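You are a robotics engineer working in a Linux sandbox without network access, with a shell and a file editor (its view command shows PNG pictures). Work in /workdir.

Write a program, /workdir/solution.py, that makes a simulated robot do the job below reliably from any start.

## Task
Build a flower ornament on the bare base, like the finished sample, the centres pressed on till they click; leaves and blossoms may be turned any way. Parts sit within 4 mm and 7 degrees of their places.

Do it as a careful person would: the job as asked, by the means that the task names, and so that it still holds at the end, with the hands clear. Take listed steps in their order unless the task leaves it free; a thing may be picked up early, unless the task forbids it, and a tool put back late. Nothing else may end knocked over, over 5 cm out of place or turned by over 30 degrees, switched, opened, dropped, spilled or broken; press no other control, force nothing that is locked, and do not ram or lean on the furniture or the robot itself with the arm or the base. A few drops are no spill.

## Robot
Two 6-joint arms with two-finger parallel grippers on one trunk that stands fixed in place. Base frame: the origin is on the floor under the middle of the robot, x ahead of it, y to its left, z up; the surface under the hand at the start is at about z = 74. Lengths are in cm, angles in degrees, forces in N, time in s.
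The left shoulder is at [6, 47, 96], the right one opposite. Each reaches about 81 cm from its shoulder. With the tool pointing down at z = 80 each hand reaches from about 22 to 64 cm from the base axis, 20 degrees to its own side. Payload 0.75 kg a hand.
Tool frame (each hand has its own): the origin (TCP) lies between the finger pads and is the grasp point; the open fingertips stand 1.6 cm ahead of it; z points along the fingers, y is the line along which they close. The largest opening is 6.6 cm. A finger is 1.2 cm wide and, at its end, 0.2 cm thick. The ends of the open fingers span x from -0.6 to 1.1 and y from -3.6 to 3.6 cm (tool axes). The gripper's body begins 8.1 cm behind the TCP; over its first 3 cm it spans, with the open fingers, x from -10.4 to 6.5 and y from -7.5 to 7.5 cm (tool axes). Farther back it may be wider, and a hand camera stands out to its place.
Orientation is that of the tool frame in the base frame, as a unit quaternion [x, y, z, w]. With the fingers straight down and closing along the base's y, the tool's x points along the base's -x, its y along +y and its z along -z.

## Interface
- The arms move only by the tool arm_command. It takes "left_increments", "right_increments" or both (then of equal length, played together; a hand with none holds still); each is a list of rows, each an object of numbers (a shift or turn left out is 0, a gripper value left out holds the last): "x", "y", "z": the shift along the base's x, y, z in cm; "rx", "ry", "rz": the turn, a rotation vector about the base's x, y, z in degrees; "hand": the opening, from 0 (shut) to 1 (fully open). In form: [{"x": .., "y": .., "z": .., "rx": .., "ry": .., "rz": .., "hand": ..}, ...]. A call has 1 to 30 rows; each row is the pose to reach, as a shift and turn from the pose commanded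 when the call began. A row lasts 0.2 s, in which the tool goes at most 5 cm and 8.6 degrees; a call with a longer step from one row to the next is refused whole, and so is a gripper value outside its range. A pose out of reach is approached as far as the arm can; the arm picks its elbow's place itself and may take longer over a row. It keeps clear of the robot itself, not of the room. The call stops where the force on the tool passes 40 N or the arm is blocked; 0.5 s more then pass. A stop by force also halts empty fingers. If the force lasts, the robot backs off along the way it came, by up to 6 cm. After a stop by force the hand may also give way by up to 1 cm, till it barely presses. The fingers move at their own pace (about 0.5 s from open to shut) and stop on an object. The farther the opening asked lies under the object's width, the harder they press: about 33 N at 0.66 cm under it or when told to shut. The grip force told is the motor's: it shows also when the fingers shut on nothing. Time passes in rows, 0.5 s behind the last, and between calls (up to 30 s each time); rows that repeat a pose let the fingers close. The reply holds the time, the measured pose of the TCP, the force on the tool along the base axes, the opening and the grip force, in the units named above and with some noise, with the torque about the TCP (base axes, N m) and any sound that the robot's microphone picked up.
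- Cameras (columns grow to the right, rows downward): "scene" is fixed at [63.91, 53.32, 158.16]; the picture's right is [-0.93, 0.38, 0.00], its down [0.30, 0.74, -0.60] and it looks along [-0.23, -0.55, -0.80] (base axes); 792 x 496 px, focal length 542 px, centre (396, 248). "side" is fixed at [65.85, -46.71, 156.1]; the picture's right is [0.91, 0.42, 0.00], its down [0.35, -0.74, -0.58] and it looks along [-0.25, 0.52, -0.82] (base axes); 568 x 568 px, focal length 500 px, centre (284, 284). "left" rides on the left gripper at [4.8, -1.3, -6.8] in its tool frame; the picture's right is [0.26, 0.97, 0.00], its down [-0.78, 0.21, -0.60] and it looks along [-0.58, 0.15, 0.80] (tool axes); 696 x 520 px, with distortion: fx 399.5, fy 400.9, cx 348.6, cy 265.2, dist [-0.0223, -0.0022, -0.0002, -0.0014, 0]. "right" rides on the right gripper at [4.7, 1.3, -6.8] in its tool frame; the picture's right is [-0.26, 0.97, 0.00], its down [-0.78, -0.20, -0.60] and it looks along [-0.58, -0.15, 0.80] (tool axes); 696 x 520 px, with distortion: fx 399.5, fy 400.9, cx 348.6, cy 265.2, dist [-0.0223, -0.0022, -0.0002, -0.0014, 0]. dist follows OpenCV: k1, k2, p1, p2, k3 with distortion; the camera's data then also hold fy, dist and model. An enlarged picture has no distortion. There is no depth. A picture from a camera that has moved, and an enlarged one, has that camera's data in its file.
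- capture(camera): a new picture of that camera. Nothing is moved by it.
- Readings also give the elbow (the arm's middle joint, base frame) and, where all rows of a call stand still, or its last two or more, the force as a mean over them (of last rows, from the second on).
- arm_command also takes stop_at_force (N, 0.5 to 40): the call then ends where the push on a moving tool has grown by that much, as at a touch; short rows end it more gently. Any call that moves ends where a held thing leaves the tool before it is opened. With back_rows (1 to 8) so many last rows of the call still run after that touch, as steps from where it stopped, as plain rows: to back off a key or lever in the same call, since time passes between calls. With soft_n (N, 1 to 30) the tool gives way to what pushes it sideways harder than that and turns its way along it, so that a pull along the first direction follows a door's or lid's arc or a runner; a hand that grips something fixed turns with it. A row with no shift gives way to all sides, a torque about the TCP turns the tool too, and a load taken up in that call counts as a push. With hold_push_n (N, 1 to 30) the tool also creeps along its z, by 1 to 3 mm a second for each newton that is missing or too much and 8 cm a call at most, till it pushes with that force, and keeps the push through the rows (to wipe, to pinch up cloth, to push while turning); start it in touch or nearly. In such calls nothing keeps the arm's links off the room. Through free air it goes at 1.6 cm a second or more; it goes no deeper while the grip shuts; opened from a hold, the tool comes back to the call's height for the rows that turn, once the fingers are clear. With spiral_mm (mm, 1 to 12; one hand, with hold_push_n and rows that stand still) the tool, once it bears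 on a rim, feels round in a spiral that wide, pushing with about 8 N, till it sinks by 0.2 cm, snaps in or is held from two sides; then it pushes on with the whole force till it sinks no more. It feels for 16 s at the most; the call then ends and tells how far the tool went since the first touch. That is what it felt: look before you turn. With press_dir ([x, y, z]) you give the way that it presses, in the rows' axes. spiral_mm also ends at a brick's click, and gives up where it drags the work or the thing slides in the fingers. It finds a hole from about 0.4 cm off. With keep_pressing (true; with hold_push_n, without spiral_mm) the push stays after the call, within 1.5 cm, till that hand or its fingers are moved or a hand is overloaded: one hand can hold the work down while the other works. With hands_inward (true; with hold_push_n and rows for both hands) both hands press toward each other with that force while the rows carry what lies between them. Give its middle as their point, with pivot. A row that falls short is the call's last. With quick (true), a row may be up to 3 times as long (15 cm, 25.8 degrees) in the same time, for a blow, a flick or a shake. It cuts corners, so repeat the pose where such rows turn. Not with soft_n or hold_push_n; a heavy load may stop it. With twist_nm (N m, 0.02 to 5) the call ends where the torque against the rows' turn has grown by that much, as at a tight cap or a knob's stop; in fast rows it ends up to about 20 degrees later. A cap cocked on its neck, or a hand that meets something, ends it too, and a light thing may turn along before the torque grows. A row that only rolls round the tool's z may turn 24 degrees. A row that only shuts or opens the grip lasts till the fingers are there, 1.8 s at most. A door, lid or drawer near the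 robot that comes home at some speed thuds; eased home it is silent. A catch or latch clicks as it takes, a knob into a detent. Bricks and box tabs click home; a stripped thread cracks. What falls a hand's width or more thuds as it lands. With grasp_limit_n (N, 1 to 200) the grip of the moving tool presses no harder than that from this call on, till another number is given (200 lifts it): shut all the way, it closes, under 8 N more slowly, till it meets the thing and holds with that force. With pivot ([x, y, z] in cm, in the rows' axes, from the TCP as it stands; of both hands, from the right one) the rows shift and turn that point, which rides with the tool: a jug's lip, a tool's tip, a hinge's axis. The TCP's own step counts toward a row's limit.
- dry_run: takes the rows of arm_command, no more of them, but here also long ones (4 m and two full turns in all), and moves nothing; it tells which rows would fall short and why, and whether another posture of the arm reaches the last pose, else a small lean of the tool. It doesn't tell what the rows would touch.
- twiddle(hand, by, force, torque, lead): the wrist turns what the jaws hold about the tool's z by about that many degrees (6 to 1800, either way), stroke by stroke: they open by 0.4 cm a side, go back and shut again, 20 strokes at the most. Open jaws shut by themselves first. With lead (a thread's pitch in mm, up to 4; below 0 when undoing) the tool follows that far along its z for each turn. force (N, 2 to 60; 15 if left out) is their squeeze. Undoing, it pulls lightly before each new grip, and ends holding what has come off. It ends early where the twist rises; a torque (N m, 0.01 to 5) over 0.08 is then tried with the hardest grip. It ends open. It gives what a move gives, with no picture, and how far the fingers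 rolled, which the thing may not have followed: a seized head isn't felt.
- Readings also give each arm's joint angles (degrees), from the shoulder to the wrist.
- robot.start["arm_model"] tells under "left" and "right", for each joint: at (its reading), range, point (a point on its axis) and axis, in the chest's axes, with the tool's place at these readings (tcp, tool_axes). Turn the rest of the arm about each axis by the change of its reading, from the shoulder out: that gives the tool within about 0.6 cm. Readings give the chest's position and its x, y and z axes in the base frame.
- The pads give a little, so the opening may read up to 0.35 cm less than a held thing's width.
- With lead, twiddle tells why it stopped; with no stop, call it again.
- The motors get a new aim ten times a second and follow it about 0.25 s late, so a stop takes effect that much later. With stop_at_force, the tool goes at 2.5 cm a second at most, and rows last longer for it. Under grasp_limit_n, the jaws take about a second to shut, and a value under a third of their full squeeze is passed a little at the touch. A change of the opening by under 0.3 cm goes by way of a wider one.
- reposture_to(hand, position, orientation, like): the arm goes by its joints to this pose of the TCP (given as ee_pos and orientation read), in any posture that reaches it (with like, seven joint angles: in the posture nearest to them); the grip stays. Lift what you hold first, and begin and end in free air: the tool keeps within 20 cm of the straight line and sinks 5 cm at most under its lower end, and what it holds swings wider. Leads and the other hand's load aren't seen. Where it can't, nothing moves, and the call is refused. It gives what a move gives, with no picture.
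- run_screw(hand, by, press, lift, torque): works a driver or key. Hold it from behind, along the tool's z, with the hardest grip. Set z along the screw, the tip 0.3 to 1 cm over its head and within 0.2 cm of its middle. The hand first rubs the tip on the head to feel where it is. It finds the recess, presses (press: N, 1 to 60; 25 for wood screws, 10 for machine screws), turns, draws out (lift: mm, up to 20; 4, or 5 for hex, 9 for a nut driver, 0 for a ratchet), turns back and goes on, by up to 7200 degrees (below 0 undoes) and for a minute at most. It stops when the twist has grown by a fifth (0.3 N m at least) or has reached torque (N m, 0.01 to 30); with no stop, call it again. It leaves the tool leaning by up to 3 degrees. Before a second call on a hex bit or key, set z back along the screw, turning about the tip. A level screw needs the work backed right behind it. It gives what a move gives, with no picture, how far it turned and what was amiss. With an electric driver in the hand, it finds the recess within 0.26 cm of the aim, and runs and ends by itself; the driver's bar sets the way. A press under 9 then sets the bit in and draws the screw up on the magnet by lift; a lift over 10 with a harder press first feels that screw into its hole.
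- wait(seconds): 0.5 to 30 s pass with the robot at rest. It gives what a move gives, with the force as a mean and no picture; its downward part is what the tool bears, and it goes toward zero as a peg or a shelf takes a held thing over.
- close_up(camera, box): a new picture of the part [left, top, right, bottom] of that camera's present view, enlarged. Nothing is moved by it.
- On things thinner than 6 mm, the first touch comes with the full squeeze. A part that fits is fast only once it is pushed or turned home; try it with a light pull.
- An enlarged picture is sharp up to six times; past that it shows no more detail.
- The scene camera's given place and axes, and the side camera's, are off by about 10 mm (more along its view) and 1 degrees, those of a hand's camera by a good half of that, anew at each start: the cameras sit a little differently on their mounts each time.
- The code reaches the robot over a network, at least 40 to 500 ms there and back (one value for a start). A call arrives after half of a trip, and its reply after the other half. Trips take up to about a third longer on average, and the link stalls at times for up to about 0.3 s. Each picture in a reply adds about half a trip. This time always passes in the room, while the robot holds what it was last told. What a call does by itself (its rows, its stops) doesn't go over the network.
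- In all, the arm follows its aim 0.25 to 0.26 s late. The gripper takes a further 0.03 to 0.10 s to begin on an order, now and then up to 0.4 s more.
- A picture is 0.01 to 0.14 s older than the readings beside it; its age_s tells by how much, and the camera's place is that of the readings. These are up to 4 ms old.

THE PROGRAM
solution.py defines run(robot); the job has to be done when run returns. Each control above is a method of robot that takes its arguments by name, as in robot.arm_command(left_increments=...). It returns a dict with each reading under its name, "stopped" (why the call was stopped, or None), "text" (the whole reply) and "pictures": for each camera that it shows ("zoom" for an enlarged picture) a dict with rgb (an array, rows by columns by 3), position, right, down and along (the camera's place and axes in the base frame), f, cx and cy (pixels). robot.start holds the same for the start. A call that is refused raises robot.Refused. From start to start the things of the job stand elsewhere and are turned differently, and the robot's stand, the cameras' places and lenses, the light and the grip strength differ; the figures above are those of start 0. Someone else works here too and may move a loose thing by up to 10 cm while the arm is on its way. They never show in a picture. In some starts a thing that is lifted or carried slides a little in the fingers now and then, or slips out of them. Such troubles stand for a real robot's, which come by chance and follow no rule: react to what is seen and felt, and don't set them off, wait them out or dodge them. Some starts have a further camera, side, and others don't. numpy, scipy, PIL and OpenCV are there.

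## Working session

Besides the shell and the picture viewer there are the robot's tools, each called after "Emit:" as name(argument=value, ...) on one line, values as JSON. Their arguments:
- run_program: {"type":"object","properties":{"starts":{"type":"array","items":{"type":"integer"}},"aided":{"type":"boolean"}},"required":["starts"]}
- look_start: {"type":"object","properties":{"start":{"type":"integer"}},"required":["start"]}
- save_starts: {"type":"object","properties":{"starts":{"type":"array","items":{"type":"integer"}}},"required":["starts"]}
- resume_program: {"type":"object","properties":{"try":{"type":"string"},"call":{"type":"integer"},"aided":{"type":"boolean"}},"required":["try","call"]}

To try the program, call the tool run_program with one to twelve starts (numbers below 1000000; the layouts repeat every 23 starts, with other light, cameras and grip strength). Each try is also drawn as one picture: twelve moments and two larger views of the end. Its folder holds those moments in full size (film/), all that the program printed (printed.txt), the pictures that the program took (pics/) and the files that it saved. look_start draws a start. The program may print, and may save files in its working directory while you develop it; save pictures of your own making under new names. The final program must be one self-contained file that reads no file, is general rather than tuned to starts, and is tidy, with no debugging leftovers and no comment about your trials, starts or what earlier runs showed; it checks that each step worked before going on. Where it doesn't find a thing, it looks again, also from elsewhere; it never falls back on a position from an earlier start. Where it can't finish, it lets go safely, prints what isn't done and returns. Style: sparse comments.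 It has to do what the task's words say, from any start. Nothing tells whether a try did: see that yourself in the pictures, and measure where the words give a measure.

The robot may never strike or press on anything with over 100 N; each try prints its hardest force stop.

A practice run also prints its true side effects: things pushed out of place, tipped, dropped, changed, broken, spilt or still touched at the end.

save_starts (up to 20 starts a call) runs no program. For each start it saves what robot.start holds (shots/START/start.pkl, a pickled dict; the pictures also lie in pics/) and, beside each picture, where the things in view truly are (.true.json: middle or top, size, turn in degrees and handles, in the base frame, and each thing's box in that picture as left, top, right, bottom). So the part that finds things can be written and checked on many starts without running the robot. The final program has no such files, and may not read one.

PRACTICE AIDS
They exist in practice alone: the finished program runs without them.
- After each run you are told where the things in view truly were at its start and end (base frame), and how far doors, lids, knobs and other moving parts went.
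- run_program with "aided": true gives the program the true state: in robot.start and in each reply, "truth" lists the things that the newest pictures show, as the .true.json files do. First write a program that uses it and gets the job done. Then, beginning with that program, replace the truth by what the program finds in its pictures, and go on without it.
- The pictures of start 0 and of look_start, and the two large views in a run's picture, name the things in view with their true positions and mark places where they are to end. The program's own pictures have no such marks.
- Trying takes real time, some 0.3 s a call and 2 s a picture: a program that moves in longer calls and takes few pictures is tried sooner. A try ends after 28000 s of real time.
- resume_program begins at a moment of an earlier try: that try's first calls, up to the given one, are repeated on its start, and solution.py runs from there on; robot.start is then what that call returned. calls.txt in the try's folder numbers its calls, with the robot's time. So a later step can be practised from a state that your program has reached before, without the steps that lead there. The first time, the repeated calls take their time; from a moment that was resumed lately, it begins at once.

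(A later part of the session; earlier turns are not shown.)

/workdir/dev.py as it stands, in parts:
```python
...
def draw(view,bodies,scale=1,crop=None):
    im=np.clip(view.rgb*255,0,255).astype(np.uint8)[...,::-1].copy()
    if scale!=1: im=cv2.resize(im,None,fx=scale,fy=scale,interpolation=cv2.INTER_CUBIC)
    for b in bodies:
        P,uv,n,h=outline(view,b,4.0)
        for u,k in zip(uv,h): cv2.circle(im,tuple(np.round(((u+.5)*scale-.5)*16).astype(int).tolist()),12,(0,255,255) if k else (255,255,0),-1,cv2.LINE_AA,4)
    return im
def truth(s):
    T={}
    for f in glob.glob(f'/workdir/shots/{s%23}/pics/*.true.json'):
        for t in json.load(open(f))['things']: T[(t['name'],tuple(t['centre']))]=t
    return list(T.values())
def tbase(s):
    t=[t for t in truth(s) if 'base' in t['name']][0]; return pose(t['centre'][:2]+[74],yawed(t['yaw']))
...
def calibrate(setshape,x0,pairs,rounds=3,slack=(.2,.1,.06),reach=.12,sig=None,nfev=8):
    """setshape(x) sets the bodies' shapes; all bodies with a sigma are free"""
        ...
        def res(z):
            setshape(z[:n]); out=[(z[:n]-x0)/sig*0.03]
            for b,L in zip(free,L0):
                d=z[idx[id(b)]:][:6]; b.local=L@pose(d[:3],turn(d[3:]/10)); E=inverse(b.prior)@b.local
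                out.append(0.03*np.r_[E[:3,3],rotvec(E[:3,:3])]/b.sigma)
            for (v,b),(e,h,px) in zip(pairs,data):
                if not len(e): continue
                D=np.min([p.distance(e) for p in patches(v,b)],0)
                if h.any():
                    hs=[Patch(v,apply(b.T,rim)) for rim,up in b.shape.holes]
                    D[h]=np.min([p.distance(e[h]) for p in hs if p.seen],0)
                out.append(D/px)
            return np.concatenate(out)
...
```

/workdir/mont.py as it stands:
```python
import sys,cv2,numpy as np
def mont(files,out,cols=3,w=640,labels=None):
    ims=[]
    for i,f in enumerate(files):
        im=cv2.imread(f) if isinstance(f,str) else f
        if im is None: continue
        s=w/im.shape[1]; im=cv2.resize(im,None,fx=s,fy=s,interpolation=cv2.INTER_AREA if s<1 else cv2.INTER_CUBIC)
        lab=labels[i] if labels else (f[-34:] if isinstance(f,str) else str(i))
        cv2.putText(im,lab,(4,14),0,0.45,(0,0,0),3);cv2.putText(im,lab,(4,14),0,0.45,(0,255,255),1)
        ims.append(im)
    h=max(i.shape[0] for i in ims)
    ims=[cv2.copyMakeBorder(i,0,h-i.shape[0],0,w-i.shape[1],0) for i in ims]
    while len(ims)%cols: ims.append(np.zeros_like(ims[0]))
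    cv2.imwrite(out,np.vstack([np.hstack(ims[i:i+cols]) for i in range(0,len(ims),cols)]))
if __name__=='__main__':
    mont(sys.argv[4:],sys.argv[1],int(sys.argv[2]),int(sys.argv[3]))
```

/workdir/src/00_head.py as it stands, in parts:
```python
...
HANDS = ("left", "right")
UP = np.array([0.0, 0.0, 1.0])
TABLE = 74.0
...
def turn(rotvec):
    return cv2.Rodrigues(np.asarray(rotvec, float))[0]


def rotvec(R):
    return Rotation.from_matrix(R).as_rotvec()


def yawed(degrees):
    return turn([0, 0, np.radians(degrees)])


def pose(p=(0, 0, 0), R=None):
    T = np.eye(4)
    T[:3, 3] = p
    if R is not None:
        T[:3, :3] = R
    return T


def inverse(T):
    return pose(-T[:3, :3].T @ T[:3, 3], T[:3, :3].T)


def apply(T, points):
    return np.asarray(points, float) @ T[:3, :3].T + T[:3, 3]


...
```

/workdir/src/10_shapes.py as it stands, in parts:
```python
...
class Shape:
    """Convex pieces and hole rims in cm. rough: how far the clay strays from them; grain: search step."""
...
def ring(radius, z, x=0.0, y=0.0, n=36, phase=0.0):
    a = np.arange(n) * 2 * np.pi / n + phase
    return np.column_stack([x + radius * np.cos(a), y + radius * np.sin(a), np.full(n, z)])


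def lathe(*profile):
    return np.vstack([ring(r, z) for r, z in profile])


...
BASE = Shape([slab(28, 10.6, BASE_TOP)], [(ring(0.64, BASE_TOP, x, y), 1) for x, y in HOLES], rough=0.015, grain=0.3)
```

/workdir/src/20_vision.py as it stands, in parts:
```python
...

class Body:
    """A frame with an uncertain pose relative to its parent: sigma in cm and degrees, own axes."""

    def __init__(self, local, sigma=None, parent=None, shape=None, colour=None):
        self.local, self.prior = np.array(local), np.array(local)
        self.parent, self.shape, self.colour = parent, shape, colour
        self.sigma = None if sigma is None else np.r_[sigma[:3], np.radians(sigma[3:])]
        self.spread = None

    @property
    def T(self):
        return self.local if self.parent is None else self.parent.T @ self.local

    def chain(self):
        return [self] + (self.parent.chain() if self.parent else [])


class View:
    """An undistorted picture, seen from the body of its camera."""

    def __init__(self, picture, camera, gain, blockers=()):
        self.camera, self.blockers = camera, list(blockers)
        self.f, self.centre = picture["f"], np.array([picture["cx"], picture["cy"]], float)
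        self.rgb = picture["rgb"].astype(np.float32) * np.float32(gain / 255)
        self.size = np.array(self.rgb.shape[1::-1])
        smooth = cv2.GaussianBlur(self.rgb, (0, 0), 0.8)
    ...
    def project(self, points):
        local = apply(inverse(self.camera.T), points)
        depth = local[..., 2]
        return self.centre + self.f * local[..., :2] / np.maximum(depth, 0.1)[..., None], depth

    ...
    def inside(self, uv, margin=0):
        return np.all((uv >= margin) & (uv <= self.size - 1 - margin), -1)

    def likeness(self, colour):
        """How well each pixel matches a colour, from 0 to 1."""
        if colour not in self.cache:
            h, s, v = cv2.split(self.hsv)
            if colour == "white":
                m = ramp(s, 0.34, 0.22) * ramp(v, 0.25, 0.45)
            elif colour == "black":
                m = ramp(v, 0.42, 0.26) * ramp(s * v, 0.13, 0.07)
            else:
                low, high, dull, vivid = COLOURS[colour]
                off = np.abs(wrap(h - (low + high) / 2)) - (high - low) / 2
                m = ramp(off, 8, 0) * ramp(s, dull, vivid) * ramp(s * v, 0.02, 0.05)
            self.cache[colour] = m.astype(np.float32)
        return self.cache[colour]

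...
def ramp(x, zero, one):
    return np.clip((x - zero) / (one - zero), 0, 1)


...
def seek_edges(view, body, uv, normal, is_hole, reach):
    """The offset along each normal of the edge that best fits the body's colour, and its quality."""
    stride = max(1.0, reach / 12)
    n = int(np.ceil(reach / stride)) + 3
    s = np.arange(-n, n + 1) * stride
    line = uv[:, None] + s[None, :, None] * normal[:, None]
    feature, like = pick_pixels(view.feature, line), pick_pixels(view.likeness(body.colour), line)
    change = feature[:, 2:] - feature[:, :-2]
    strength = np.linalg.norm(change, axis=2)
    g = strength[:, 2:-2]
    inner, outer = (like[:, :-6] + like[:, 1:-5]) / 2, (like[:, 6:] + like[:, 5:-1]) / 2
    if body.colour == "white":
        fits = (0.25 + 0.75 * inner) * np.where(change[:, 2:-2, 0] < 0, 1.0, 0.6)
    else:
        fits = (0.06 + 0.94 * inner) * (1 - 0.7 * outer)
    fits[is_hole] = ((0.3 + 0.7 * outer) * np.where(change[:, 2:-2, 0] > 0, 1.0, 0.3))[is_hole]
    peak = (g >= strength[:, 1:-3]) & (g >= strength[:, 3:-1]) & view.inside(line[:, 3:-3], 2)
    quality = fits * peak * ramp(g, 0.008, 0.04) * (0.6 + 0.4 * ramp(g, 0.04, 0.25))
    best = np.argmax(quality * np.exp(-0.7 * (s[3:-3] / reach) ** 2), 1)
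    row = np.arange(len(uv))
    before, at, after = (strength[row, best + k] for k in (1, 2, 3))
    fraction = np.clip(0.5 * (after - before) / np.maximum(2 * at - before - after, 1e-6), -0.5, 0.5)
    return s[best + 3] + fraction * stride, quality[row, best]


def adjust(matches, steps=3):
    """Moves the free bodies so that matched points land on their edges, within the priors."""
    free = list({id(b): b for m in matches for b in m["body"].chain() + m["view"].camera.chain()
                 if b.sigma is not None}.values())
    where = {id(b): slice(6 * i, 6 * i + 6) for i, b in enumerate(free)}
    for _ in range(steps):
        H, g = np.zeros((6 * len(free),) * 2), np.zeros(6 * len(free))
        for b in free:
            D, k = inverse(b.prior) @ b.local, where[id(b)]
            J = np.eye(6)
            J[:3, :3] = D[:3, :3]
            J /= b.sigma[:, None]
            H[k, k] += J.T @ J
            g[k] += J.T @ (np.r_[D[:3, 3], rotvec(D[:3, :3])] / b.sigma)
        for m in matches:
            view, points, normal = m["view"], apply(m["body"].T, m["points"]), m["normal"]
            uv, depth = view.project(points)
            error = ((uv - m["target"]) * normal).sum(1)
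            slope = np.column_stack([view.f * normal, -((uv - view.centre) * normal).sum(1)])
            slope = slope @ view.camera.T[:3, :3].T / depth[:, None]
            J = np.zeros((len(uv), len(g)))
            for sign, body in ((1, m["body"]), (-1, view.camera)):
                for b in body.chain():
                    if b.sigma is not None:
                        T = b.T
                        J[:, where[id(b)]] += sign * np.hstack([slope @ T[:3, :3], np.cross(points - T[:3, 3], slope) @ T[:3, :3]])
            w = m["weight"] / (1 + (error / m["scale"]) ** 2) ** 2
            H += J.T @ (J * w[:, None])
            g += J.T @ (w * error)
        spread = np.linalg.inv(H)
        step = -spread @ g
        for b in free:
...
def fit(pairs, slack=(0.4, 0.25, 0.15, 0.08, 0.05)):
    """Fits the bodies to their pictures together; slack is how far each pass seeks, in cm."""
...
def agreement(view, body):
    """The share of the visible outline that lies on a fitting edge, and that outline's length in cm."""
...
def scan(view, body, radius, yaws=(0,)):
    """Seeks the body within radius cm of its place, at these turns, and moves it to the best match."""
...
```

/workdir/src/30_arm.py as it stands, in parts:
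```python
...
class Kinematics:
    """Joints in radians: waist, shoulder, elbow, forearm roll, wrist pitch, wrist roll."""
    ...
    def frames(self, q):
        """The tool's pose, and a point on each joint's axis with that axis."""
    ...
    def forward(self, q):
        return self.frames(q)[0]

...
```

```bash
cd /workdir; python3 - <<'E'
s=open('src/20_vision.py').read()
old=s[s.index('class Body:'):s.index('class View:')]
new='''def doubt(shift, angle):
    """Covariance of a pose in its own axes, from deviations in cm and degrees."""
    return np.diag(np.r_[np.broadcast_to(shift, 3), np.radians(np.broadcast_to(angle, 3))] ** 2)


def difference(A, B):
    D = inverse(A) @ B
    return np.r_[D[:3, 3], rotvec(D[:3, :3])]


class Body:
    """A frame whose pose relative to its parent is uncertain (with a covariance) or given (without)."""

    def __init__(self, local, covariance=None, parent=None, shape=None, colour=None):
        self.local, self.prior = np.array(local), np.array(local)
        self.parent, self.shape, self.colour = parent, shape, colour
        self.covariance = self.spread = covariance

    @property
    def T(self):
        return self.local if self.parent is None else self.parent.T @ self.local

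    def chain(self):
        return [self] + (self.parent.chain() if self.parent else [])

    def renew(self, drift):
        """Keeps what the last fit found as the prior of the next."""
        self.prior, self.covariance = self.local.copy(), self.spread + drift


'''
s=s.replace(old,new)
s=s.replace("if b.sigma is not None}.values())","if b.covariance is not None}.values())").replace("if b.sigma is not None:","if b.covariance is not None:")
old=s[s.index("            D, k = inverse(b.prior)"):s.index("        for m in matches:\n            view, points")]
s=s.replace(old,'''            k, J = where[id(b)], np.eye(6)
            J[:3, :3] = b.prior[:3, :3].T @ b.local[:3, :3]
            pull = J.T @ np.linalg.inv(b.covariance)
            H[k, k] += pull @ J
            g[k] += pull @ difference(b.prior, b.local)
''')
s=s.replace('''            elif colour == "black":
                m = ramp(v, 0.42, 0.26) * ramp(s * v, 0.13, 0.07)
''','''            elif colour == "dark":
                m = ramp(v, 0.9, 0.1)
''')
s=s.replace('''        fits = (0.25 + 0.75 * inner) * np.where(change[:, 2:-2, 0] < 0, 1.0, 0.6)
''','''        fits = (0.25 + 0.75 * inner) * np.where(change[:, 2:-2, 0] < 0, 1.0, 0.6)
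    elif body.colour == "dark":
        fits = np.where(change[:, 2:-2, 0] > 0, 1.0, 0.1)
''')
open('src/20_vision.py','w').write(s)

s=open('dev.py').read()
s=s.replace('b.sigma is not None','b.covariance is not None').replace("out.append(0.03*np.r_[E[:3,3],rotvec(E[:3,:3])]/b.sigma)","out.append(0.03*np.r_[E[:3,3],rotvec(E[:3,:3])]/np.sqrt(np.diag(b.covariance)))")
open('dev.py','w').write(s)

s=open('src/10_shapes.py').read()
s+='''

def gripper(opening):
    """Both fingers in the tool frame; only their last 3.5 cm are exact."""
    tip = np.array([(0.92, 0.01, 1.66), (-0.08, 0.01, 1.66), (0.92, 0.15, 1.66), (-0.08, 0.15, 1.66),
                    (1.82, 0.45, -3), (-1.79, 0.47, -3), (1.82, 2.22, -3), (-1.79, 1.6, -3)])
    root = np.array([(x, y, z) for x, z in ((1.7, -2.3), (3.1, -3.6), (3.6, -5.5), (-1.6, -2.5), (-2.7, -5.5))
                     for y in (0.45 - 0.09 * (z + 3), 2.2 - 0.3 * (z + 3))])
    return Shape([piece * [1, side, 1] + [0, side * opening / 2, 0] for piece in (tip, root) for side in (1, -1)],
                 rough=0.012, grain=0.06, in_front=True, exact_from=-1.8)
'''
open('src/10_shapes.py','w').write(s)
E
cat >> src/30_arm.py <<'E'

    def load(self, q):
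        """Roughly the torque of the arm's own weight on each joint, in N m."""
        tool, points, axes = self.frames(q)
        masses = ((0.8, (points[1] + points[2]) / 2, 1), (0.75, (points[2] + points[3]) / 2, 2),
                  (0.9, 0.55 * points[3] + 0.45 * tool[:3, 3], 5))
        return sum(-0.098 * kg * (np.cross(at - points, UP) * axes).sum(1) * (np.arange(6) <= last) for kg, at, last in masses)


def camera_pose(picture):
    u, _, v = np.linalg.svd(np.column_stack([picture["right"], picture["down"], picture["along"]]))
    return pose(picture["position"], u @ v)


def moved_by(x):
    return pose(x[:3], turn(x[3:]))


class Arm:
    """One arm: its true pose from the readings, and commands that make up for sag and joint friction."""
    SAG = np.radians([0, 0.16, 0.11, 0.3, 0.4, 0])
    BAND = np.radians([0.2, 0.65, 0.45, 0.2, 0.2, 0.25])
    GIVE = np.radians([1.3, 0.25, 0.3, 5.0, 1.5, 5.0])
    # deviations of the calibration: six joint offsets, flex of four joints, the camera's mount
    UNSURE = np.r_[np.radians([1.5, 1.0, 1.0, 3.0, 3.0, 3.0, 0.05, 0.1, 0.3, 0.3]), 0.5, 0.5, 1.0, np.radians([0.7] * 3)]

    def __init__(self, robot, hand):
        self.robot, self.hand = robot, hand
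        self.kin = Kinematics(robot.start["arm_model"][hand], np.array(robot.start["chest position"]))
        self.fix, self.tension = np.zeros(16), np.zeros(6)
        self.note(robot.start)
        self.nominal_mount = inverse(self.read) @ camera_pose(robot.start["pictures"][hand])
        self.held = None

    def note(self, reply):
        self.read = pose(reply[self.hand + "_ee_pos"], Rotation.from_quat(reply[self.hand + "_orientation"]).as_matrix())
        self.q = np.radians(reply[self.hand + "_joint angles"])[self.kin.real]
        self.opening = reply[self.hand + "_opening"]
        self.force = np.array(reply.get(self.hand + "_mean force", reply[self.hand + "_contact_force"]))

    @staticmethod
    def offsets(load, fix):
        return fix[:6] + np.r_[0, fix[6:10], 0] * load

    def true(self, read):
        """The true pose of the tool that is read so, in the present posture."""
        return read @ inverse(self.kin.forward(self.q)) @ self.kin.forward(self.q + self.offsets(self.kin.load(self.q), self.fix))

    @property
    def T(self):
        return self.true(self.read)

    @property
    def mount(self):
        return self.nominal_mount @ moved_by(self.fix[10:])
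E
cat > src/40_calibration.py <<'E'


# ---------------------------------------------------------------- calibration

def whitener(covariance):
    return np.linalg.inv(np.linalg.cholesky(covariance))


class Calibration:
    """Finds the joint offsets and camera mounts of both arms from their pictures of the base and the fingers."""

    def __init__(self, arms, base):
        self.arms, self.base, self.guess = list(arms), base.copy(), base.copy()
        self.views, self.fingers = [], {}

    def add_view(self, arm, picture, camera):
        """camera: a body that was fitted to the base at its present estimate."""
        read = camera_pose(picture) @ inverse(arm.nominal_mount) @ inverse(arm.kin.forward(arm.q))
        self.views.append((arm, read, arm.q, arm.kin.load(arm.q), inverse(self.base) @ camera.T,
                           whitener(camera.spread + doubt(0.03, 0.1))))

    def add_fingers(self, arm, camera):
        self.fingers[arm] = (camera.local, whitener(camera.spread + doubt(0.02, 0.2)))

    def solve(self):
        def unpack(x):
            fixes = {arm: x[3 + 16 * i:19 + 16 * i] * Arm.UNSURE for i, arm in enumerate(self.arms)}
            return self.guess @ pose([3 * x[0], 3 * x[1], 0], yawed(3 * x[2])), fixes

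        def errors(x):
            base, fixes = unpack(x)
            mounts = {arm: arm.nominal_mount @ moved_by(fixes[arm][10:]) for arm in self.arms}
            rows = [white @ difference(base @ seen, read @ arm.kin.forward(q + arm.offsets(load, fixes[arm])) @ mounts[arm])
                    for arm, read, q, load, seen, white in self.views]
            return np.array(rows + [white @ difference(seen, mounts[arm]) for arm, (seen, white) in self.fingers.items()])

        shift = difference(self.guess, self.base)
        x = np.r_[shift[:2] / 3, np.degrees(shift[5]) / 3, np.concatenate([arm.fix / Arm.UNSURE for arm in self.arms])]
        for step in range(4):
            e = errors(x)
            J = np.stack([(errors(x + 1e-4 * d) - e) / 1e-4 for d in np.eye(len(x))], -1).reshape(-1, len(x))
            w = np.repeat(1 / (1 + (e ** 2).sum(1) / 16 * (step > 0)), 6)
            x = x - np.linalg.solve(J.T @ (J * w[:, None]) + np.eye(len(x)), J.T @ (w * e.ravel()) + x)
        self.base, fixes = unpack(x)
        for arm in self.arms:
            arm.fix = fixes[arm]
        return np.linalg.norm(errors(x), axis=1)


def white_balance(picture):
    """Gains that turn the table to a middle grey."""
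    view = View(picture, Body(camera_pose(picture)), np.ones(3))
    spots = np.array([(x, y, TABLE) for x in np.arange(22, 68, 0.7) for y in np.arange(-30, 30, 0.7)])
    uv, depth = view.project(spots)
    uv = uv[view.inside(uv, 2) & (depth > 1)].astype(int)
    colours = cv2.blur(view.rgb, (3, 3))[uv[:, 1], uv[:, 0]] + 0.004 if len(uv) > 200 else view.rgb[::8, ::8].reshape(-1, 3) + 0.004
    colours = colours[colours.mean(1) > 0.6 * np.percentile(colours.mean(1), 50)]
    tint = np.log(colours / colours.mean(1, keepdims=True))
    for keep in (70, 60):
        off = np.linalg.norm(tint - np.median(tint, 0), axis=1)
        near = off <= np.percentile(off, keep)
        colours, tint = colours[near], tint[near]
    return 0.5 / np.median(colours.mean(1)) / np.exp(np.median(tint, 0))


def fit_fingers(arm, pictures, opening):
    """The camera's place in the tool frame, from the fingers in the mean of several pictures."""
    mean = np.mean([p["rgb"] / np.median(p["rgb"]) for p in pictures], 0) * 128
    picture, best = dict(pictures[0], rgb=mean), None
    fingers, camera = Body(np.eye(4), shape=gripper(opening), colour="dark"), Body(arm.mount)
    view = View(picture, camera, np.ones(3))
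    for depth in np.arange(-2.4, 2.5, 0.6):
        view.camera = Body(arm.nominal_mount @ pose([0, 0, depth]), doubt((0.5, 0.5, 1.0), 0.7))
        scan(view, fingers, 1.8)
        view.camera.prior = arm.nominal_mount
        fit([(view, fingers)], (0.4, 0.3, 0.2, 0.1, 0.05, 0.03))
        score, length = agreement(view, fingers)
        if length > 6 and (best is None or score > best[0]):
            best = (score, view.camera)
    return best or (0.0, None)
E
cat > t13.py <<'E'
from dev import *
import time
class Fake: pass
def calib(s,S,obs,verbose=True):
    rb=Fake(); rb.start=S; arms={h:Arm(rb,h) for h in HANDS}; B=tbase(s)
    cal=Calibration(arms.values(),B@pose([1,-1,0],yawed(2))); gain={h:white_balance(S['pictures'][h]) for h in HANDS}
    for h in HANDS:
        a=arms[h]; P=[o for o in obs if o[0]==h]
        op=[o[1] for o in P if o[2][h+'_opening']>6.5]
        t0=time.time(); sc,cam=fit_fingers(a,op,6.61); cal.add_fingers(a,cam); cal.solve()
        if verbose: print(s,h,'gain',gain[h],'fingers',len(op),round(sc,2),difference(a.nominal_mount,cam.local)*[1,1,1,57,57,57],'%.1fs'%(time.time()-t0))
        ag=[]
        for i,(h_,pic,r) in enumerate(P):
            a.note(r); C=a.true(camera_pose(pic)@inverse(a.nominal_mount))@a.mount
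            cam=Body(C,doubt(2,4)); v=View(pic,cam,gain[h]); v.blockers=[Body(inverse(a.mount),parent=cam,shape=gripper(a.opening))]
            base=Body(cal.base,shape=BASE,colour='clay')
            scan(v,base,5 if i<3 else 2); fit([(v,base)],(1.2,.8,.5,.3,.15,.08,.05)); g,l=agreement(v,base); ag.append(g)
            if g>0.6 and l>25: cal.add_view(a,pic,cam); e=cal.solve()
        if verbose: print('  agree',np.array(ag),'%.1fs'%(time.time()-t0))
    if verbose:
        print('  res',e); print('  base',difference(B,cal.base)*[1,1,1,57,57,57])
        for a in arms.values(): print('  ',np.degrees(a.fix[:10]),a.fix[10:13],np.degrees(a.fix[13:]))
    return arms,gain,cal
if __name__=='__main__':
  out={}
  for s in (0,10,12):
    log,pics=pickle.load(open(f'runs/007_start{s}/log.pkl','rb')); S=pics[0][1]
    arms,gain,cal=calib(s,S,[p[1:] for p in pics[1:] if p[0]=='pose']); out[s]=({h:a.fix for h,a in arms.items()},gain,cal.base)
  pickle.dump(out,open('cal007.pkl','wb'))
E
time python3 t13.py
```

```text
0 left gain [0.85 0.88 0.9 ] fingers 4 1.0 [ 0.54  0.18 -1.03  0.4   0.1   0.65] 1.4s
  agree [1.   0.88 1.   0.99 1.   1.   0.82 1.   0.88 0.85] 9.2s
0 right gain [0.95 0.97 1.  ] fingers 4 1.0 [-0.11 -0.1  -1.08 -0.28 -0.09 -0.16] 2.2s
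  agree [0.98 0.98 1.   0.99 1.   0.96 0.99 0.99 0.99 0.99] 15.6s
  res [1.08 1.8  1.32 1.63 1.96 4.31 3.77 3.68 2.41 1.85 3.06 2.87 2.45 0.84 3.7  1.81 2.35 3.44 1.85 1.92 2.92 2.71]
  base [-0.72  0.1   0.    0.    0.    0.63]
   [ 0.53 -0.54  0.1  -2.99  0.41  1.19  0.05  0.05  0.46  0.36] [ 0.57  0.11 -0.98] [ 0.27 -0.35  0.38]
   [ 1.21  0.42 -0.31 -0.86 -1.87 -1.28 -0.01 -0.   -0.16  0.13] [-0.05 -0.19 -1.05] [-0.89  0.   -0.07]
10 left gain [0.85 0.92 0.97] fingers 4 1.0 [ 0.57  0.33  1.63  0.52  0.18 -0.12] 0.8s
  agree [1.   0.91 1.   1.   1.   1.   1.   0.84 1.   0.85] 7.0s
10 right gain [0.77 0.81 0.85] fingers 4 1.0 [-0.62 -0.49 -1.65  0.65 -0.42 -0.34] 1.6s
  agree [0.99 1.   0.97 0.99 1.   0.99 1.   1.   0.97 0.98] 15.3s
  res [2.11 1.66 1.36 1.69 2.47 0.86 2.02 1.31 2.71 1.54 2.5  1.86 1.31 2.09 1.97 2.28 1.44 1.9  1.2  1.54 1.96 1.95]
  base [ 0.83  0.43  0.    0.    0.   -0.6 ]
   [-0.1   0.04 -0.26  3.26 -2.75  0.85  0.02  0.03  0.36  0.21] [0.61 0.28 1.65] [ 0.15 -0.22 -0.26]
   [-0.99 -0.43  0.57 -0.15  0.75 -0.14  0.03  0.02 -0.    0.11] [-0.59 -0.55 -1.62] [ 0.23 -0.32 -0.24]
12 left gain [1.8  2.05 2.28] fingers 4 1.0 [ 0.07  0.07 -0.66 -0.29  0.62  0.08] 0.8s
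  agree [0.96 0.93 0.95 0.94 0.97 0.94 0.98 0.96 0.95 0.89] 6.1s
12 right gain [1.2  1.34 1.44] fingers 4 0.98 [ 0.21 -0.85  0.89  0.38 -0.47 -0.34] 1.5s
  agree [0.78 0.84 0.92 0.92 0.79 0.94 0.9  0.92 0.87 0.91] 15.9s
  res [3.26 0.52 1.19 1.15 2.67 1.07 1.19 1.86 4.39 1.96 4.12 1.82 3.41 3.81 0.9  3.09 3.44 1.42 3.74 2.18 1.81 4.61]
  base [ 0.27 -0.28  0.    0.    0.    0.68]
   [-1.01 -0.49  0.26  1.86 -0.14 -1.11  0.05  0.04  0.09  0.25] [ 0.12  0.03 -0.66] [-0.76  0.24 -0.03]
   [-0.85  0.43 -0.12  2.21 -0.66 -3.27 -0.03 -0.    0.15 -0.01] [ 0.17 -1.    0.95] [-0.39 -0.46 -0.22]
real	1m10.818s
user	1m8.815s
sys	0m2.088s
```

```bash
cd /workdir; cat >> src/10_shapes.py <<'E'


def pillow(border, *levels):
    """A flat convex piece: its border, counter-clockwise, drawn in by some way at each height."""
    border = np.asarray(border, float)
    along = np.roll(border, -1, 0) - np.roll(border, 1, 0)
    outward = np.column_stack([along[:, 1], -along[:, 0]]) / np.linalg.norm(along, axis=1)[:, None]
    return np.vstack([np.column_stack([border - inset * outward, np.full(len(border), z)]) for inset, z in levels])


def arc(x, y, a, b, first, last, n=15):
    t = np.radians(np.linspace(first, last, n))
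    return np.column_stack([x + a * np.cos(t), y + b * np.sin(t)])


def square(side, z):
    return np.array([(x * side / 2, y * side / 2, z) for x in (-1, 1) for y in (-1, 1)])
E
cat > t14.py <<'E'
from dev import *
import sys
class Fake: pass
cal=pickle.load(open('cal007.pkl','rb'))
def views():
    out=[]
    for s in (0,10,12):
        log,pics=pickle.load(open(f'runs/007_start{s}/log.pkl','rb')); rb=Fake(); rb.start=pics[0][1]; arms={h:Arm(rb,h) for h in HANDS}
        fix,gain,B=cal[s]; W=B@inverse(tbase(s))
        L=[(p[0],p[1],p[2],p[3][p[1]+'_opening']) for p in pics[1:]]
        if s==0:
            for t,r in pickle.load(open('runs/005_start0/log.pkl','rb')):
                if len(t)==3 and t[1] in HANDS: L.append((t[0],t[1],r['pictures']['zoom'],6.6))
        for tag,h,pic,op in L:
            a=arms[h]; a.fix=fix[h]; read=camera_pose(pic)@inverse(a.nominal_mount); a.q=a.kin.solve(read)
            if a.q is None: continue
            cam=Body(a.true(read)@a.mount,doubt(0.06,0.15)); v=View(pic,cam,gain[h]); v.blockers=[Body(inverse(a.mount),parent=cam,shape=gripper(op))]
            out.append((s,tag,v,W))
    return out
def blossom(x):
    R,a,b,w,i0,z0,z1,i1,z2,i2,top,hr,hz=x
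    petal=pillow(np.vstack([arc(R,0,a,b,-108,108,17),[(0.45,w),(0.0,0),(0.45,-w)]]),(i0,0),(0,z0),(0,z1),(i1,z2),(i2,top))
    return Shape([petal@yawed(72*k).T for k in range(5)],[(ring(hr,hz,n=20),1)],rough=0.04)
def leaf(x):
    w0,w1,w2,w3,w4,w5,L,i0,z0,z1,i1,top,hr,hz=x
    q=[(L,0.02),(2.7,w5),(2.2,w4),(1.5,w3),(0.9,w2),(0.45,w1),(0.0,w0)]; h=q+[(-a,b) for a,b in q[-2::-1]]; o=h+[(-a,-b) for a,b in h]
    return Shape([pillow(o,(i0,0),(0,z0),(0,z1),(i1,top))],[(ring(hr,hz,n=24),1)],rough=0.03)
def heart(x):
    cx,cy,a,b,ty,fx,fy,i0,z0,z1,i1,z2,i2,top,hs,hz,py=x
    lobe=pillow(np.vstack([arc(cx,cy,a,b,-35,170,19),[(-0.3,0),(0,ty),(fx,fy)]]),(i0,0),(0,z0),(0,z1),(i1,z2),(i2,top))
    tip=pillow([(0.03,py),(0.45,py+0.6),(-0.45,py+0.6),(-0.03,py)],(0.05,0.02),(0,z0),(0,z1),(0.1,top-0.06))
    return Shape([lobe,lobe*[-1,1,1],tip],[(square(hs,hz),1)],rough=0.03)
def centre(x):
    r0,r1,z1,r2,z2,r3,z3,r4,z4,top=x
    return Shape([lathe((r0,0),(r1,z1),(r2,z2),(r3,z3),(r4,z4),(0.1,top))],rough=0.025)
K=dict(blossom=(blossom,[1.85,1.05,1.05,0.28,.1,.12,.8,.06,.98,.25,1.08,.35,1.02]),leaf=(leaf,[1.15,1.08,.93,.7,.4,.15,2.9,.05,.08,.8,.15,.97,.7,.97]),
 heart=(heart,[1.1,.55,1.1,1.1,-1.75,1.2,-.85,.1,.12,.9,.06,1.08,.25,1.18,.9,1.18,-2.]),centre=(centre,[.88,.95,.1,.95,.85,.8,1.15,.45,1.34,1.4]))
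if __name__=='__main__':
  kind=sys.argv[1]; make,x0=K[kind]; pairs=[]; V=views()
  for s,tag,v,W in V:
    name=tag if isinstance(tag,str) else tag[0]
    if tag=='pose' or tag=='wide': continue
    for t in truth(s):
        if kind not in t['name']: continue
        col={'leaf':'green','centre':'yellow'}.get(kind,t['name'].split()[0])
        b=Body(W@pose(t['centre'][:2]+[74],yawed(t['yaw'])),doubt((.5,.5,.05),(.2,.2,10 if kind!='centre' else .1)),shape=make(x0),colour=col)
        uv,d=v.project(b.T[:3,3])
        if not v.inside(uv,60) or d>25 or d<3 or v.f/d<30: continue
        if kind=='blossom': b.local=b.prior=b.local@pose(R=yawed(float(sys.argv[2])))
        p0=b.local.copy(); scan(v,b,1.0,range(-36,36,6) if kind=='blossom' else (0,)); fit([(v,b)]); g=agreement(v,b)[0]
        print(s,name[:14],col,'%.2f'%g,'%.0f px/cm'%(v.f/d),difference(p0,b.local)*[1,1,1,57,57,57])
        if g>0.35: pairs.append((v,b))
  def setshape(x):
    sh=make(x)
    for v,b in pairs: b.shape=sh
  x=calibrate(setshape,x0,pairs,3,reach=.15,nfev=3,sig=np.full(len(x0),0.05))
  print(np.array([agreement(*p)[0] for p in pairs]))
  def crop(v,b):
    im=draw(v,[b]); uv=v.project(apply(b.T,b.shape.cloud))[0]; c=(uv.min(0)+uv.max(0))/2; r=int((uv.max(0)-uv.min(0)).max()/2+15)
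    return cv2.getRectSubPix(im,(2*r,2*r),tuple(c))
  mont([crop(*p) for p in pairs[:12]],f'v/{kind}.png',6,320)
E
(python3 t14.py blossom 0 > o1.txt &  python3 t14.py leaf > o2.txt; wait); cat o1.txt o2.txt;(python3 t14.py heart > o1.txt &  python3 t14.py centre > o2.txt; wait); cat o1.txt o2.txt; python3 -c "
import cv2,numpy as np
cv2.imwrite('v/a.png',np.vstack([cv2.imread(f'v/{k}.png')[:320] for k in ('blossom','leaf','heart','centre')]))"
```

```text
0 white clay blo white 0.94 55 px/cm [-0.15  0.02  0.01 -0.    0.    0.13]
0 white clay blo white 0.82 53 px/cm [-0.01  0.08 -0.02 -0.01  0.01 -0.02]
0 purple clay bl purple 0.74 55 px/cm [-0.07  0.11  0.01 -0.01 -0.02  0.07]
0 purple_top purple 0.73 51 px/cm [-0.08  0.09  0.   -0.02 -0.02  0.19]
0 purple_side purple 0.83 52 px/cm [ 0.09 -0.02  0.    0.   -0.01 -0.27]
0 white_top white 0.92 51 px/cm [-0.11  0.01  0.01  0.   -0.   -0.21]
0 white_side white 0.69 52 px/cm [-0.04  0.14 -0.02  0.    0.    0.3 ]
10 blue clay blos blue 0.86 50 px/cm [ 0.06  0.09  0.01 -0.02  0.   -0.71]
10 purple clay bl purple 0.87 49 px/cm [-0.43 -0.29 -0.    0.01 -0.01 -0.01]
12 purple clay bl purple 0.78 60 px/cm [-0.43  0.05 -0.01 -0.01  0.02 -0.82]
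[1.882, 0.984, 1.119, 0.277, 0.036, 0.103, 0.838, 0.056, 0.977, 0.248, 1.076, 0.329, 1.011] med 0.0076 rms 0.0203
[1.86, 1.007, 1.126, 0.279, 0.015, 0.198, 0.843, 0.058, 0.965, 0.253, 1.066, 0.329, 0.998] med 0.0057 rms 0.0162
[1.849, 1.02, 1.128, 0.28, 0.01, 0.212, 0.842, 0.058, 0.962, 0.254, 1.063, 0.329, 0.994] med 0.0049 rms 0.0142
[1.   0.8  0.94 0.92 0.91 1.   0.68 0.98 0.98 0.95]
0 clay leaf pair green 0.97 52 px/cm [ 0.06  0.1  -0.08 -0.02  0.12  0.38]
0 leaf_top green 0.80 53 px/cm [ 0.06 -0.   -0.02  0.09  0.01  0.3 ]
10 clay leaf pair green 0.87 50 px/cm [ 0.03  0.15 -0.02 -0.03  0.03 -0.64]
10 clay leaf pair green 0.88 49 px/cm [ 0.05  0.21 -0.08 -0.02  0.11 -1.59]
12 clay leaf pair green 0.78 59 px/cm [-0.17 -0.15 -0.05 -0.07  0.    0.67]
12 clay leaf pair green 0.81 60 px/cm [-0.3  -0.09 -0.14 -0.1  -0.11  0.98]
[1.154, 1.085, 0.914, 0.7, 0.448, 0.169, 2.848, 0.085, 0.098, 0.789, 0.175, 0.888, 0.642, 0.928] med 0.0058 rms 0.0123
[1.154, 1.08, 0.93, 0.695, 0.446, 0.167, 2.843, 0.051, 0.106, 0.804, 0.169, 0.871, 0.641, 0.941] med 0.0066 rms 0.0115
[1.152, 1.085, 0.914, 0.7, 0.448, 0.166, 2.843, 0.059, 0.109, 0.804, 0.155, 0.874, 0.641, 0.942] med 0.0055 rms 0.0109
[0.99 1.   1.   0.99 1.   0.79]
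0 orange heart b orange 0.66 62 px/cm [-0.17 -0.03 -0.04  0.04 -0.01  0.59]
0 heart_top orange 0.70 60 px/cm [ 0.19  0.12 -0.03  0.08 -0.04  0.18]
0 heart_side orange 0.79 62 px/cm [ 0.37  0.23 -0.01  0.04 -0.05  0.69]
10 red heart bead red 0.93 59 px/cm [ 0.22 -0.03 -0.05  0.1  -0.03  0.08]
10 orange heart b orange 0.99 59 px/cm [ 0.05  0.44 -0.06  0.08  0.03  0.04]
10 orange heart b orange 0.85 56 px/cm [-0.11  0.58 -0.01  0.08 -0.03  0.44]
12 red heart bead red 0.79 69 px/cm [ 0.44  0.4  -0.08  0.12  0.03  0.22]
12 orange heart b orange 0.73 68 px/cm [-0.12 -0.17 -0.04  0.06  0.01 -0.54]
12 orange heart b orange 0.56 69 px/cm [-0.18 -0.32 -0.04  0.1   0.03  0.53]
[1.102, 0.632, 1.061, 1.027, -1.69, 1.28, -0.65, 0.049, 0.111, 0.99, 0.048, 1.097, 0.25, 1.148, 0.87, 1.147, -1.88] med 0.0081 rms 0.0143
[1.103, 0.637, 1.061, 1.022, -1.692, 1.331, -0.606, 0.046, 0.106, 0.992, 0.048, 1.097, 0.25, 1.152, 0.867, 1.145, -1.88] med 0.0075 rms 0.0165
[1.103, 0.638, 1.061, 1.021, -1.688, 1.331, -0.609, 0.047, 0.108, 0.992, 0.049, 1.098, 0.25, 1.152, 0.866, 1.145, -1.88] med 0.0075 rms 0.0166
[0.98 0.99 0.99 0.99 1.   1.   0.96 0.98 0.89]
0 centre_top yellow 1.00 101 px/cm [ 0.17  0.14 -0.02 -0.01 -0.    0.  ]
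0 centre_side yellow 1.00 108 px/cm [ 0.27  0.35  0.01 -0.01 -0.    0.  ]
[0.871, 0.942, 0.069, 0.937, 0.856, 0.831, 1.146, 0.45, 1.34, 1.4] med 0.0022 rms 0.0061
[0.861, 0.941, 0.074, 0.938, 0.851, 0.836, 1.148, 0.45, 1.34, 1.4] med 0.0016 rms 0.0059
[0.861, 0.941, 0.074, 0.938, 0.851, 0.836, 1.148, 0.45, 1.34, 1.4] med 0.0015 rms 0.0059
[1. 1.]
```

View /workdir/v/a.png

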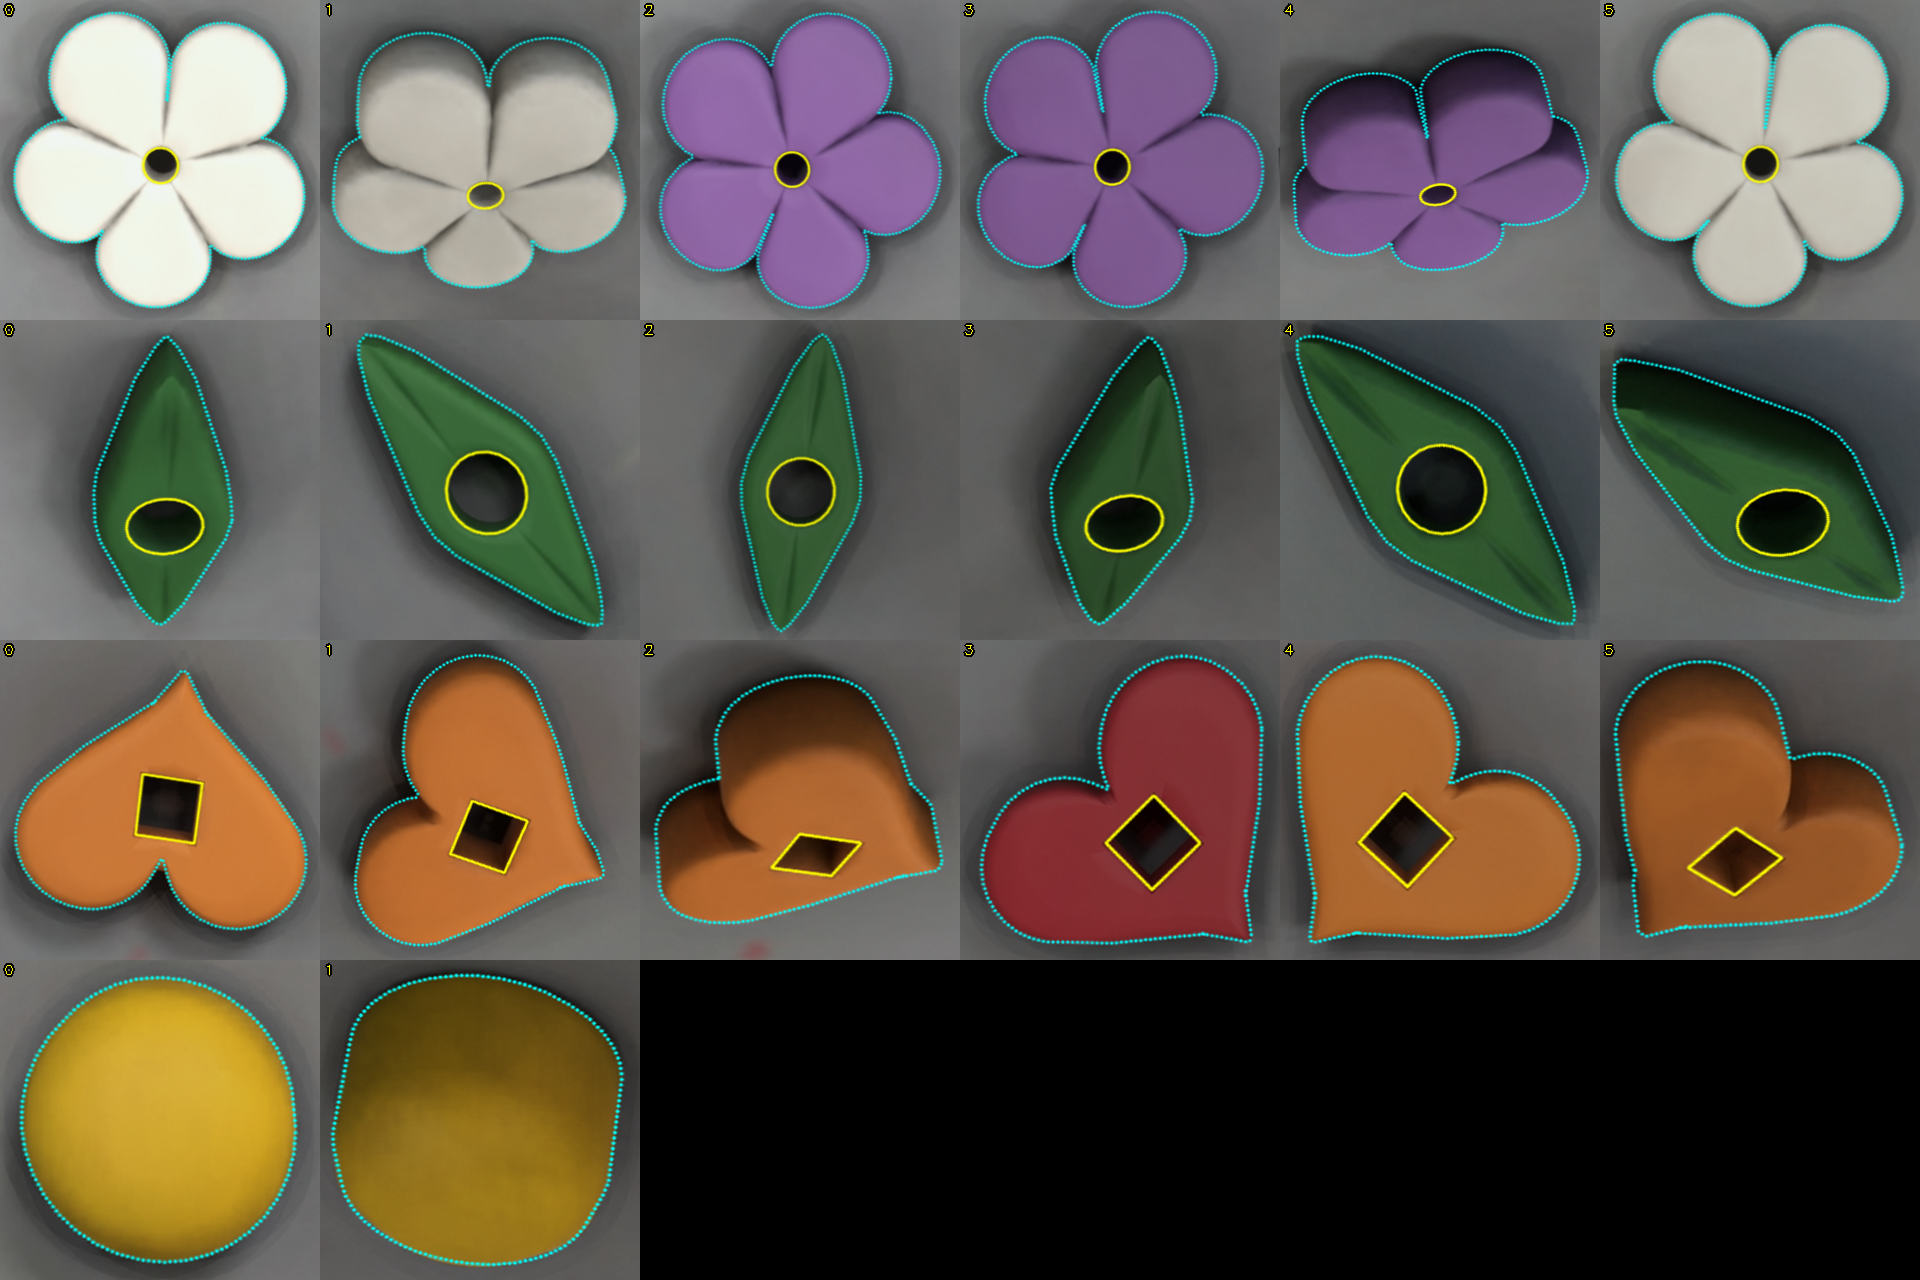

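```bash
cd /workdir; cat > t15.py <<'E'
from t14 import *
def stem(L,x):
    r,rc,c0,c1,c2,sh,rt,ch,cs,r2=x
    return Shape([lathe((r,2.3),(r,L-c1)),lathe((r,L-c2),(rc,L-c1),(rc,L-c0)),lathe((r2,L-c0),(r2,L-sh-cs),(r2-cs,L-sh)),lathe((rt,L-sh),(rt,L-ch),(rt-ch,L))],rough=0.012,exact_from=2.8)
x0=[.6,.9,4.7,4.95,5.25,2.0,.3,.08,.04,.6]
V=views(); pairs=[]; Ls=[]; bodies={}
for s,tag,v,W in V:
    if tag not in('stems','tip','pose') or s==12: continue
    for t in truth(s):
        if 'stem' not in t['name']: continue
        key=(s,t['name'],tag=='pose')
        if key not in bodies: bodies[key]=Body(W@pose(t['centre'][:2]+[74.9]),doubt((.3,.3,.02),(.5,.5,.01)),shape=stem(t['size'][2],x0),colour='green')
        b=bodies[key]; uv,d=v.project(apply(b.T,[0,0,t['size'][2]-2.5]))
        if not v.inside(uv,20) or v.f/d<20 or d<3: continue
        b2=Body(b.local,doubt((.3,.3,.02),(.5,.5,.01)),shape=b.shape,colour='green')
        scan(v,b2,.7); fit([(v,b2)]); g,l=agreement(v,b2); print(s,tag,t['name'],'%.2f %.0f %.0f'%(g,l,v.f/d),difference(b.local,b2.local)*[1,1,1,57,57,57])
        if g>.55: pairs.append((v,b2)); Ls.append(t['size'][2])
def setshape(x):
    for (v,b),L in zip(pairs,Ls): b.shape=stem(L,x)
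x=calibrate(setshape,x0,pairs,4,reach=.2,nfev=3,sig=np.full(len(x0),0.1))
print(np.array([agreement(*p)[0] for p in pairs]))
ims=[draw(v,[b for u,b in pairs if u is v]) for v in list({id(v):v for v,b in pairs}.values())[-6:]]
ims=[draw(v,[b for u,b in pairs if u is v]) for s,tag,v,W in V if tag in('stems','tip')]
def peg(x): return Shape([np.vstack([square(x[0],0),square(x[0],x[1]-x[2]),square(x[0]-2*x[2],x[1])])],rough=.012,exact_from=0.05)
pairs=[];pb=[]
for s,tag,v,W in V:
    if tag!='pose' or s==12: continue
    base=Body(cal[s][2],shape=BASE,colour='clay'); fit([(v,base)])
    for px in (-7,7):
        b=Body(pose([px,-2.2,3]),doubt((.1,.1,.001),.01),parent=base,shape=peg([.8,1.35,.03]),colour='wood'); uv,d=v.project(b.T[:3,3])
        if v.inside(uv,20) and v.f/d>16:
            v.camera.covariance=None; fit([(v,b)]); g,l=agreement(v,b)
            if g>.5 and l>3: pairs.append((v,b)); print(px,b.local[:3,3],'%.2f'%g,end=';')
def setshape(x):
    for v,b in pairs: b.shape=peg(x)
x=calibrate(setshape,[.8,1.35,.03],pairs,3,reach=.15,nfev=3,sig=np.full(3,0.1))
v,b=max(pairs,key=lambda p:-p[0].project(p[1].T[:3,3])[1]); u=v.project(b.T[:3,3])[0]*6
ims.append(cv2.getRectSubPix(draw(v,[b],6),(696,517),tuple(u)))
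mont(ims,'v/a.png',3,640)
E
python3 t15.py
```

```text
0 pose tallest stem 0.93 19 23 [-0.14  0.08 -0.01 -0.11 -0.02 -0.  ]
0 pose short stem 0.88 8 23 [-0.15  0.16 -0.    0.26 -0.04 -0.  ]
0 pose short stem 0.95 12 20 [-0.14  0.13 -0.    0.05  0.18  0.  ]
0 pose short stem 0.83 10 22 [-0.1   0.03 -0.    0.13  0.08  0.  ]
0 stems short stem 0.88 7 44 [-0.12  0.25 -0.01 -0.2   0.38  0.  ]
0 stems tallest stem 0.85 27 29 [ 0.21 -0.15 -0.01  0.09  0.28 -0.  ]
0 stems shortest stem 0.90 15 33 [-0.13  0.29 -0.01 -0.06  0.13  0.  ]
0 stems tall stem 0.81 23 24 [ 0.31 -0.07 -0.01 -0.    0.18 -0.  ]
0 tip tallest stem 0.74 15 71 [ 0.08  0.04 -0.01 -0.01  0.09 -0.  ]
10 pose tallest stem 0.94 12 29 [-0.15  0.2  -0.    0.16  0.05 -0.  ]
10 pose tall stem 0.93 18 22 [-0.07  0.07 -0.01 -0.01 -0.08 -0.  ]
10 pose shortest stem 0.96 10 21 [-0.05  0.13 -0.    0.05  0.06  0.  ]
10 pose short stem 0.90 16 21 [-0.08  0.01 -0.01 -0.08  0.07  0.  ]
10 pose tallest stem 0.98 19 22 [-0.13  0.21 -0.    0.04  0.    0.  ]
[0.584, 0.882, 4.848, 5.146, 5.458, 1.893, 0.286, 0.094, 0.075, 0.583] med 0.0048 rms 0.0132
[0.584, 0.882, 4.861, 5.155, 5.454, 1.887, 0.286, 0.095, 0.085, 0.583] med 0.0044 rms 0.0132
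[0.584, 0.882, 4.859, 5.159, 5.449, 1.886, 0.285, 0.094, 0.084, 0.583] med 0.0044 rms 0.0134
[0.584, 0.883, 4.861, 5.159, 5.452, 1.887, 0.286, 0.096, 0.084, 0.584] med 0.0045 rms 0.0132
[0.99 0.94 1.   1.   0.85 0.92 1.   0.95 0.88 1.   1.   0.99 1.   1.  ]
7 [ 7.01 -2.2   3.  ] 0.53;7 [ 7.01 -2.29  3.  ] 0.52;7 [ 7.08 -2.39  3.  ] 0.71;7 [ 6.99 -2.2   3.  ] 0.60;7 [ 7.06 -2.37  3.  ] 0.67;[0.796, 1.226, 0.154] med 0.0091 rms 0.0276
[0.795, 1.187, 0.191] med 0.0096 rms 0.0277
[0.793, 1.185, 0.195] med 0.0084 rms 0.0263
```

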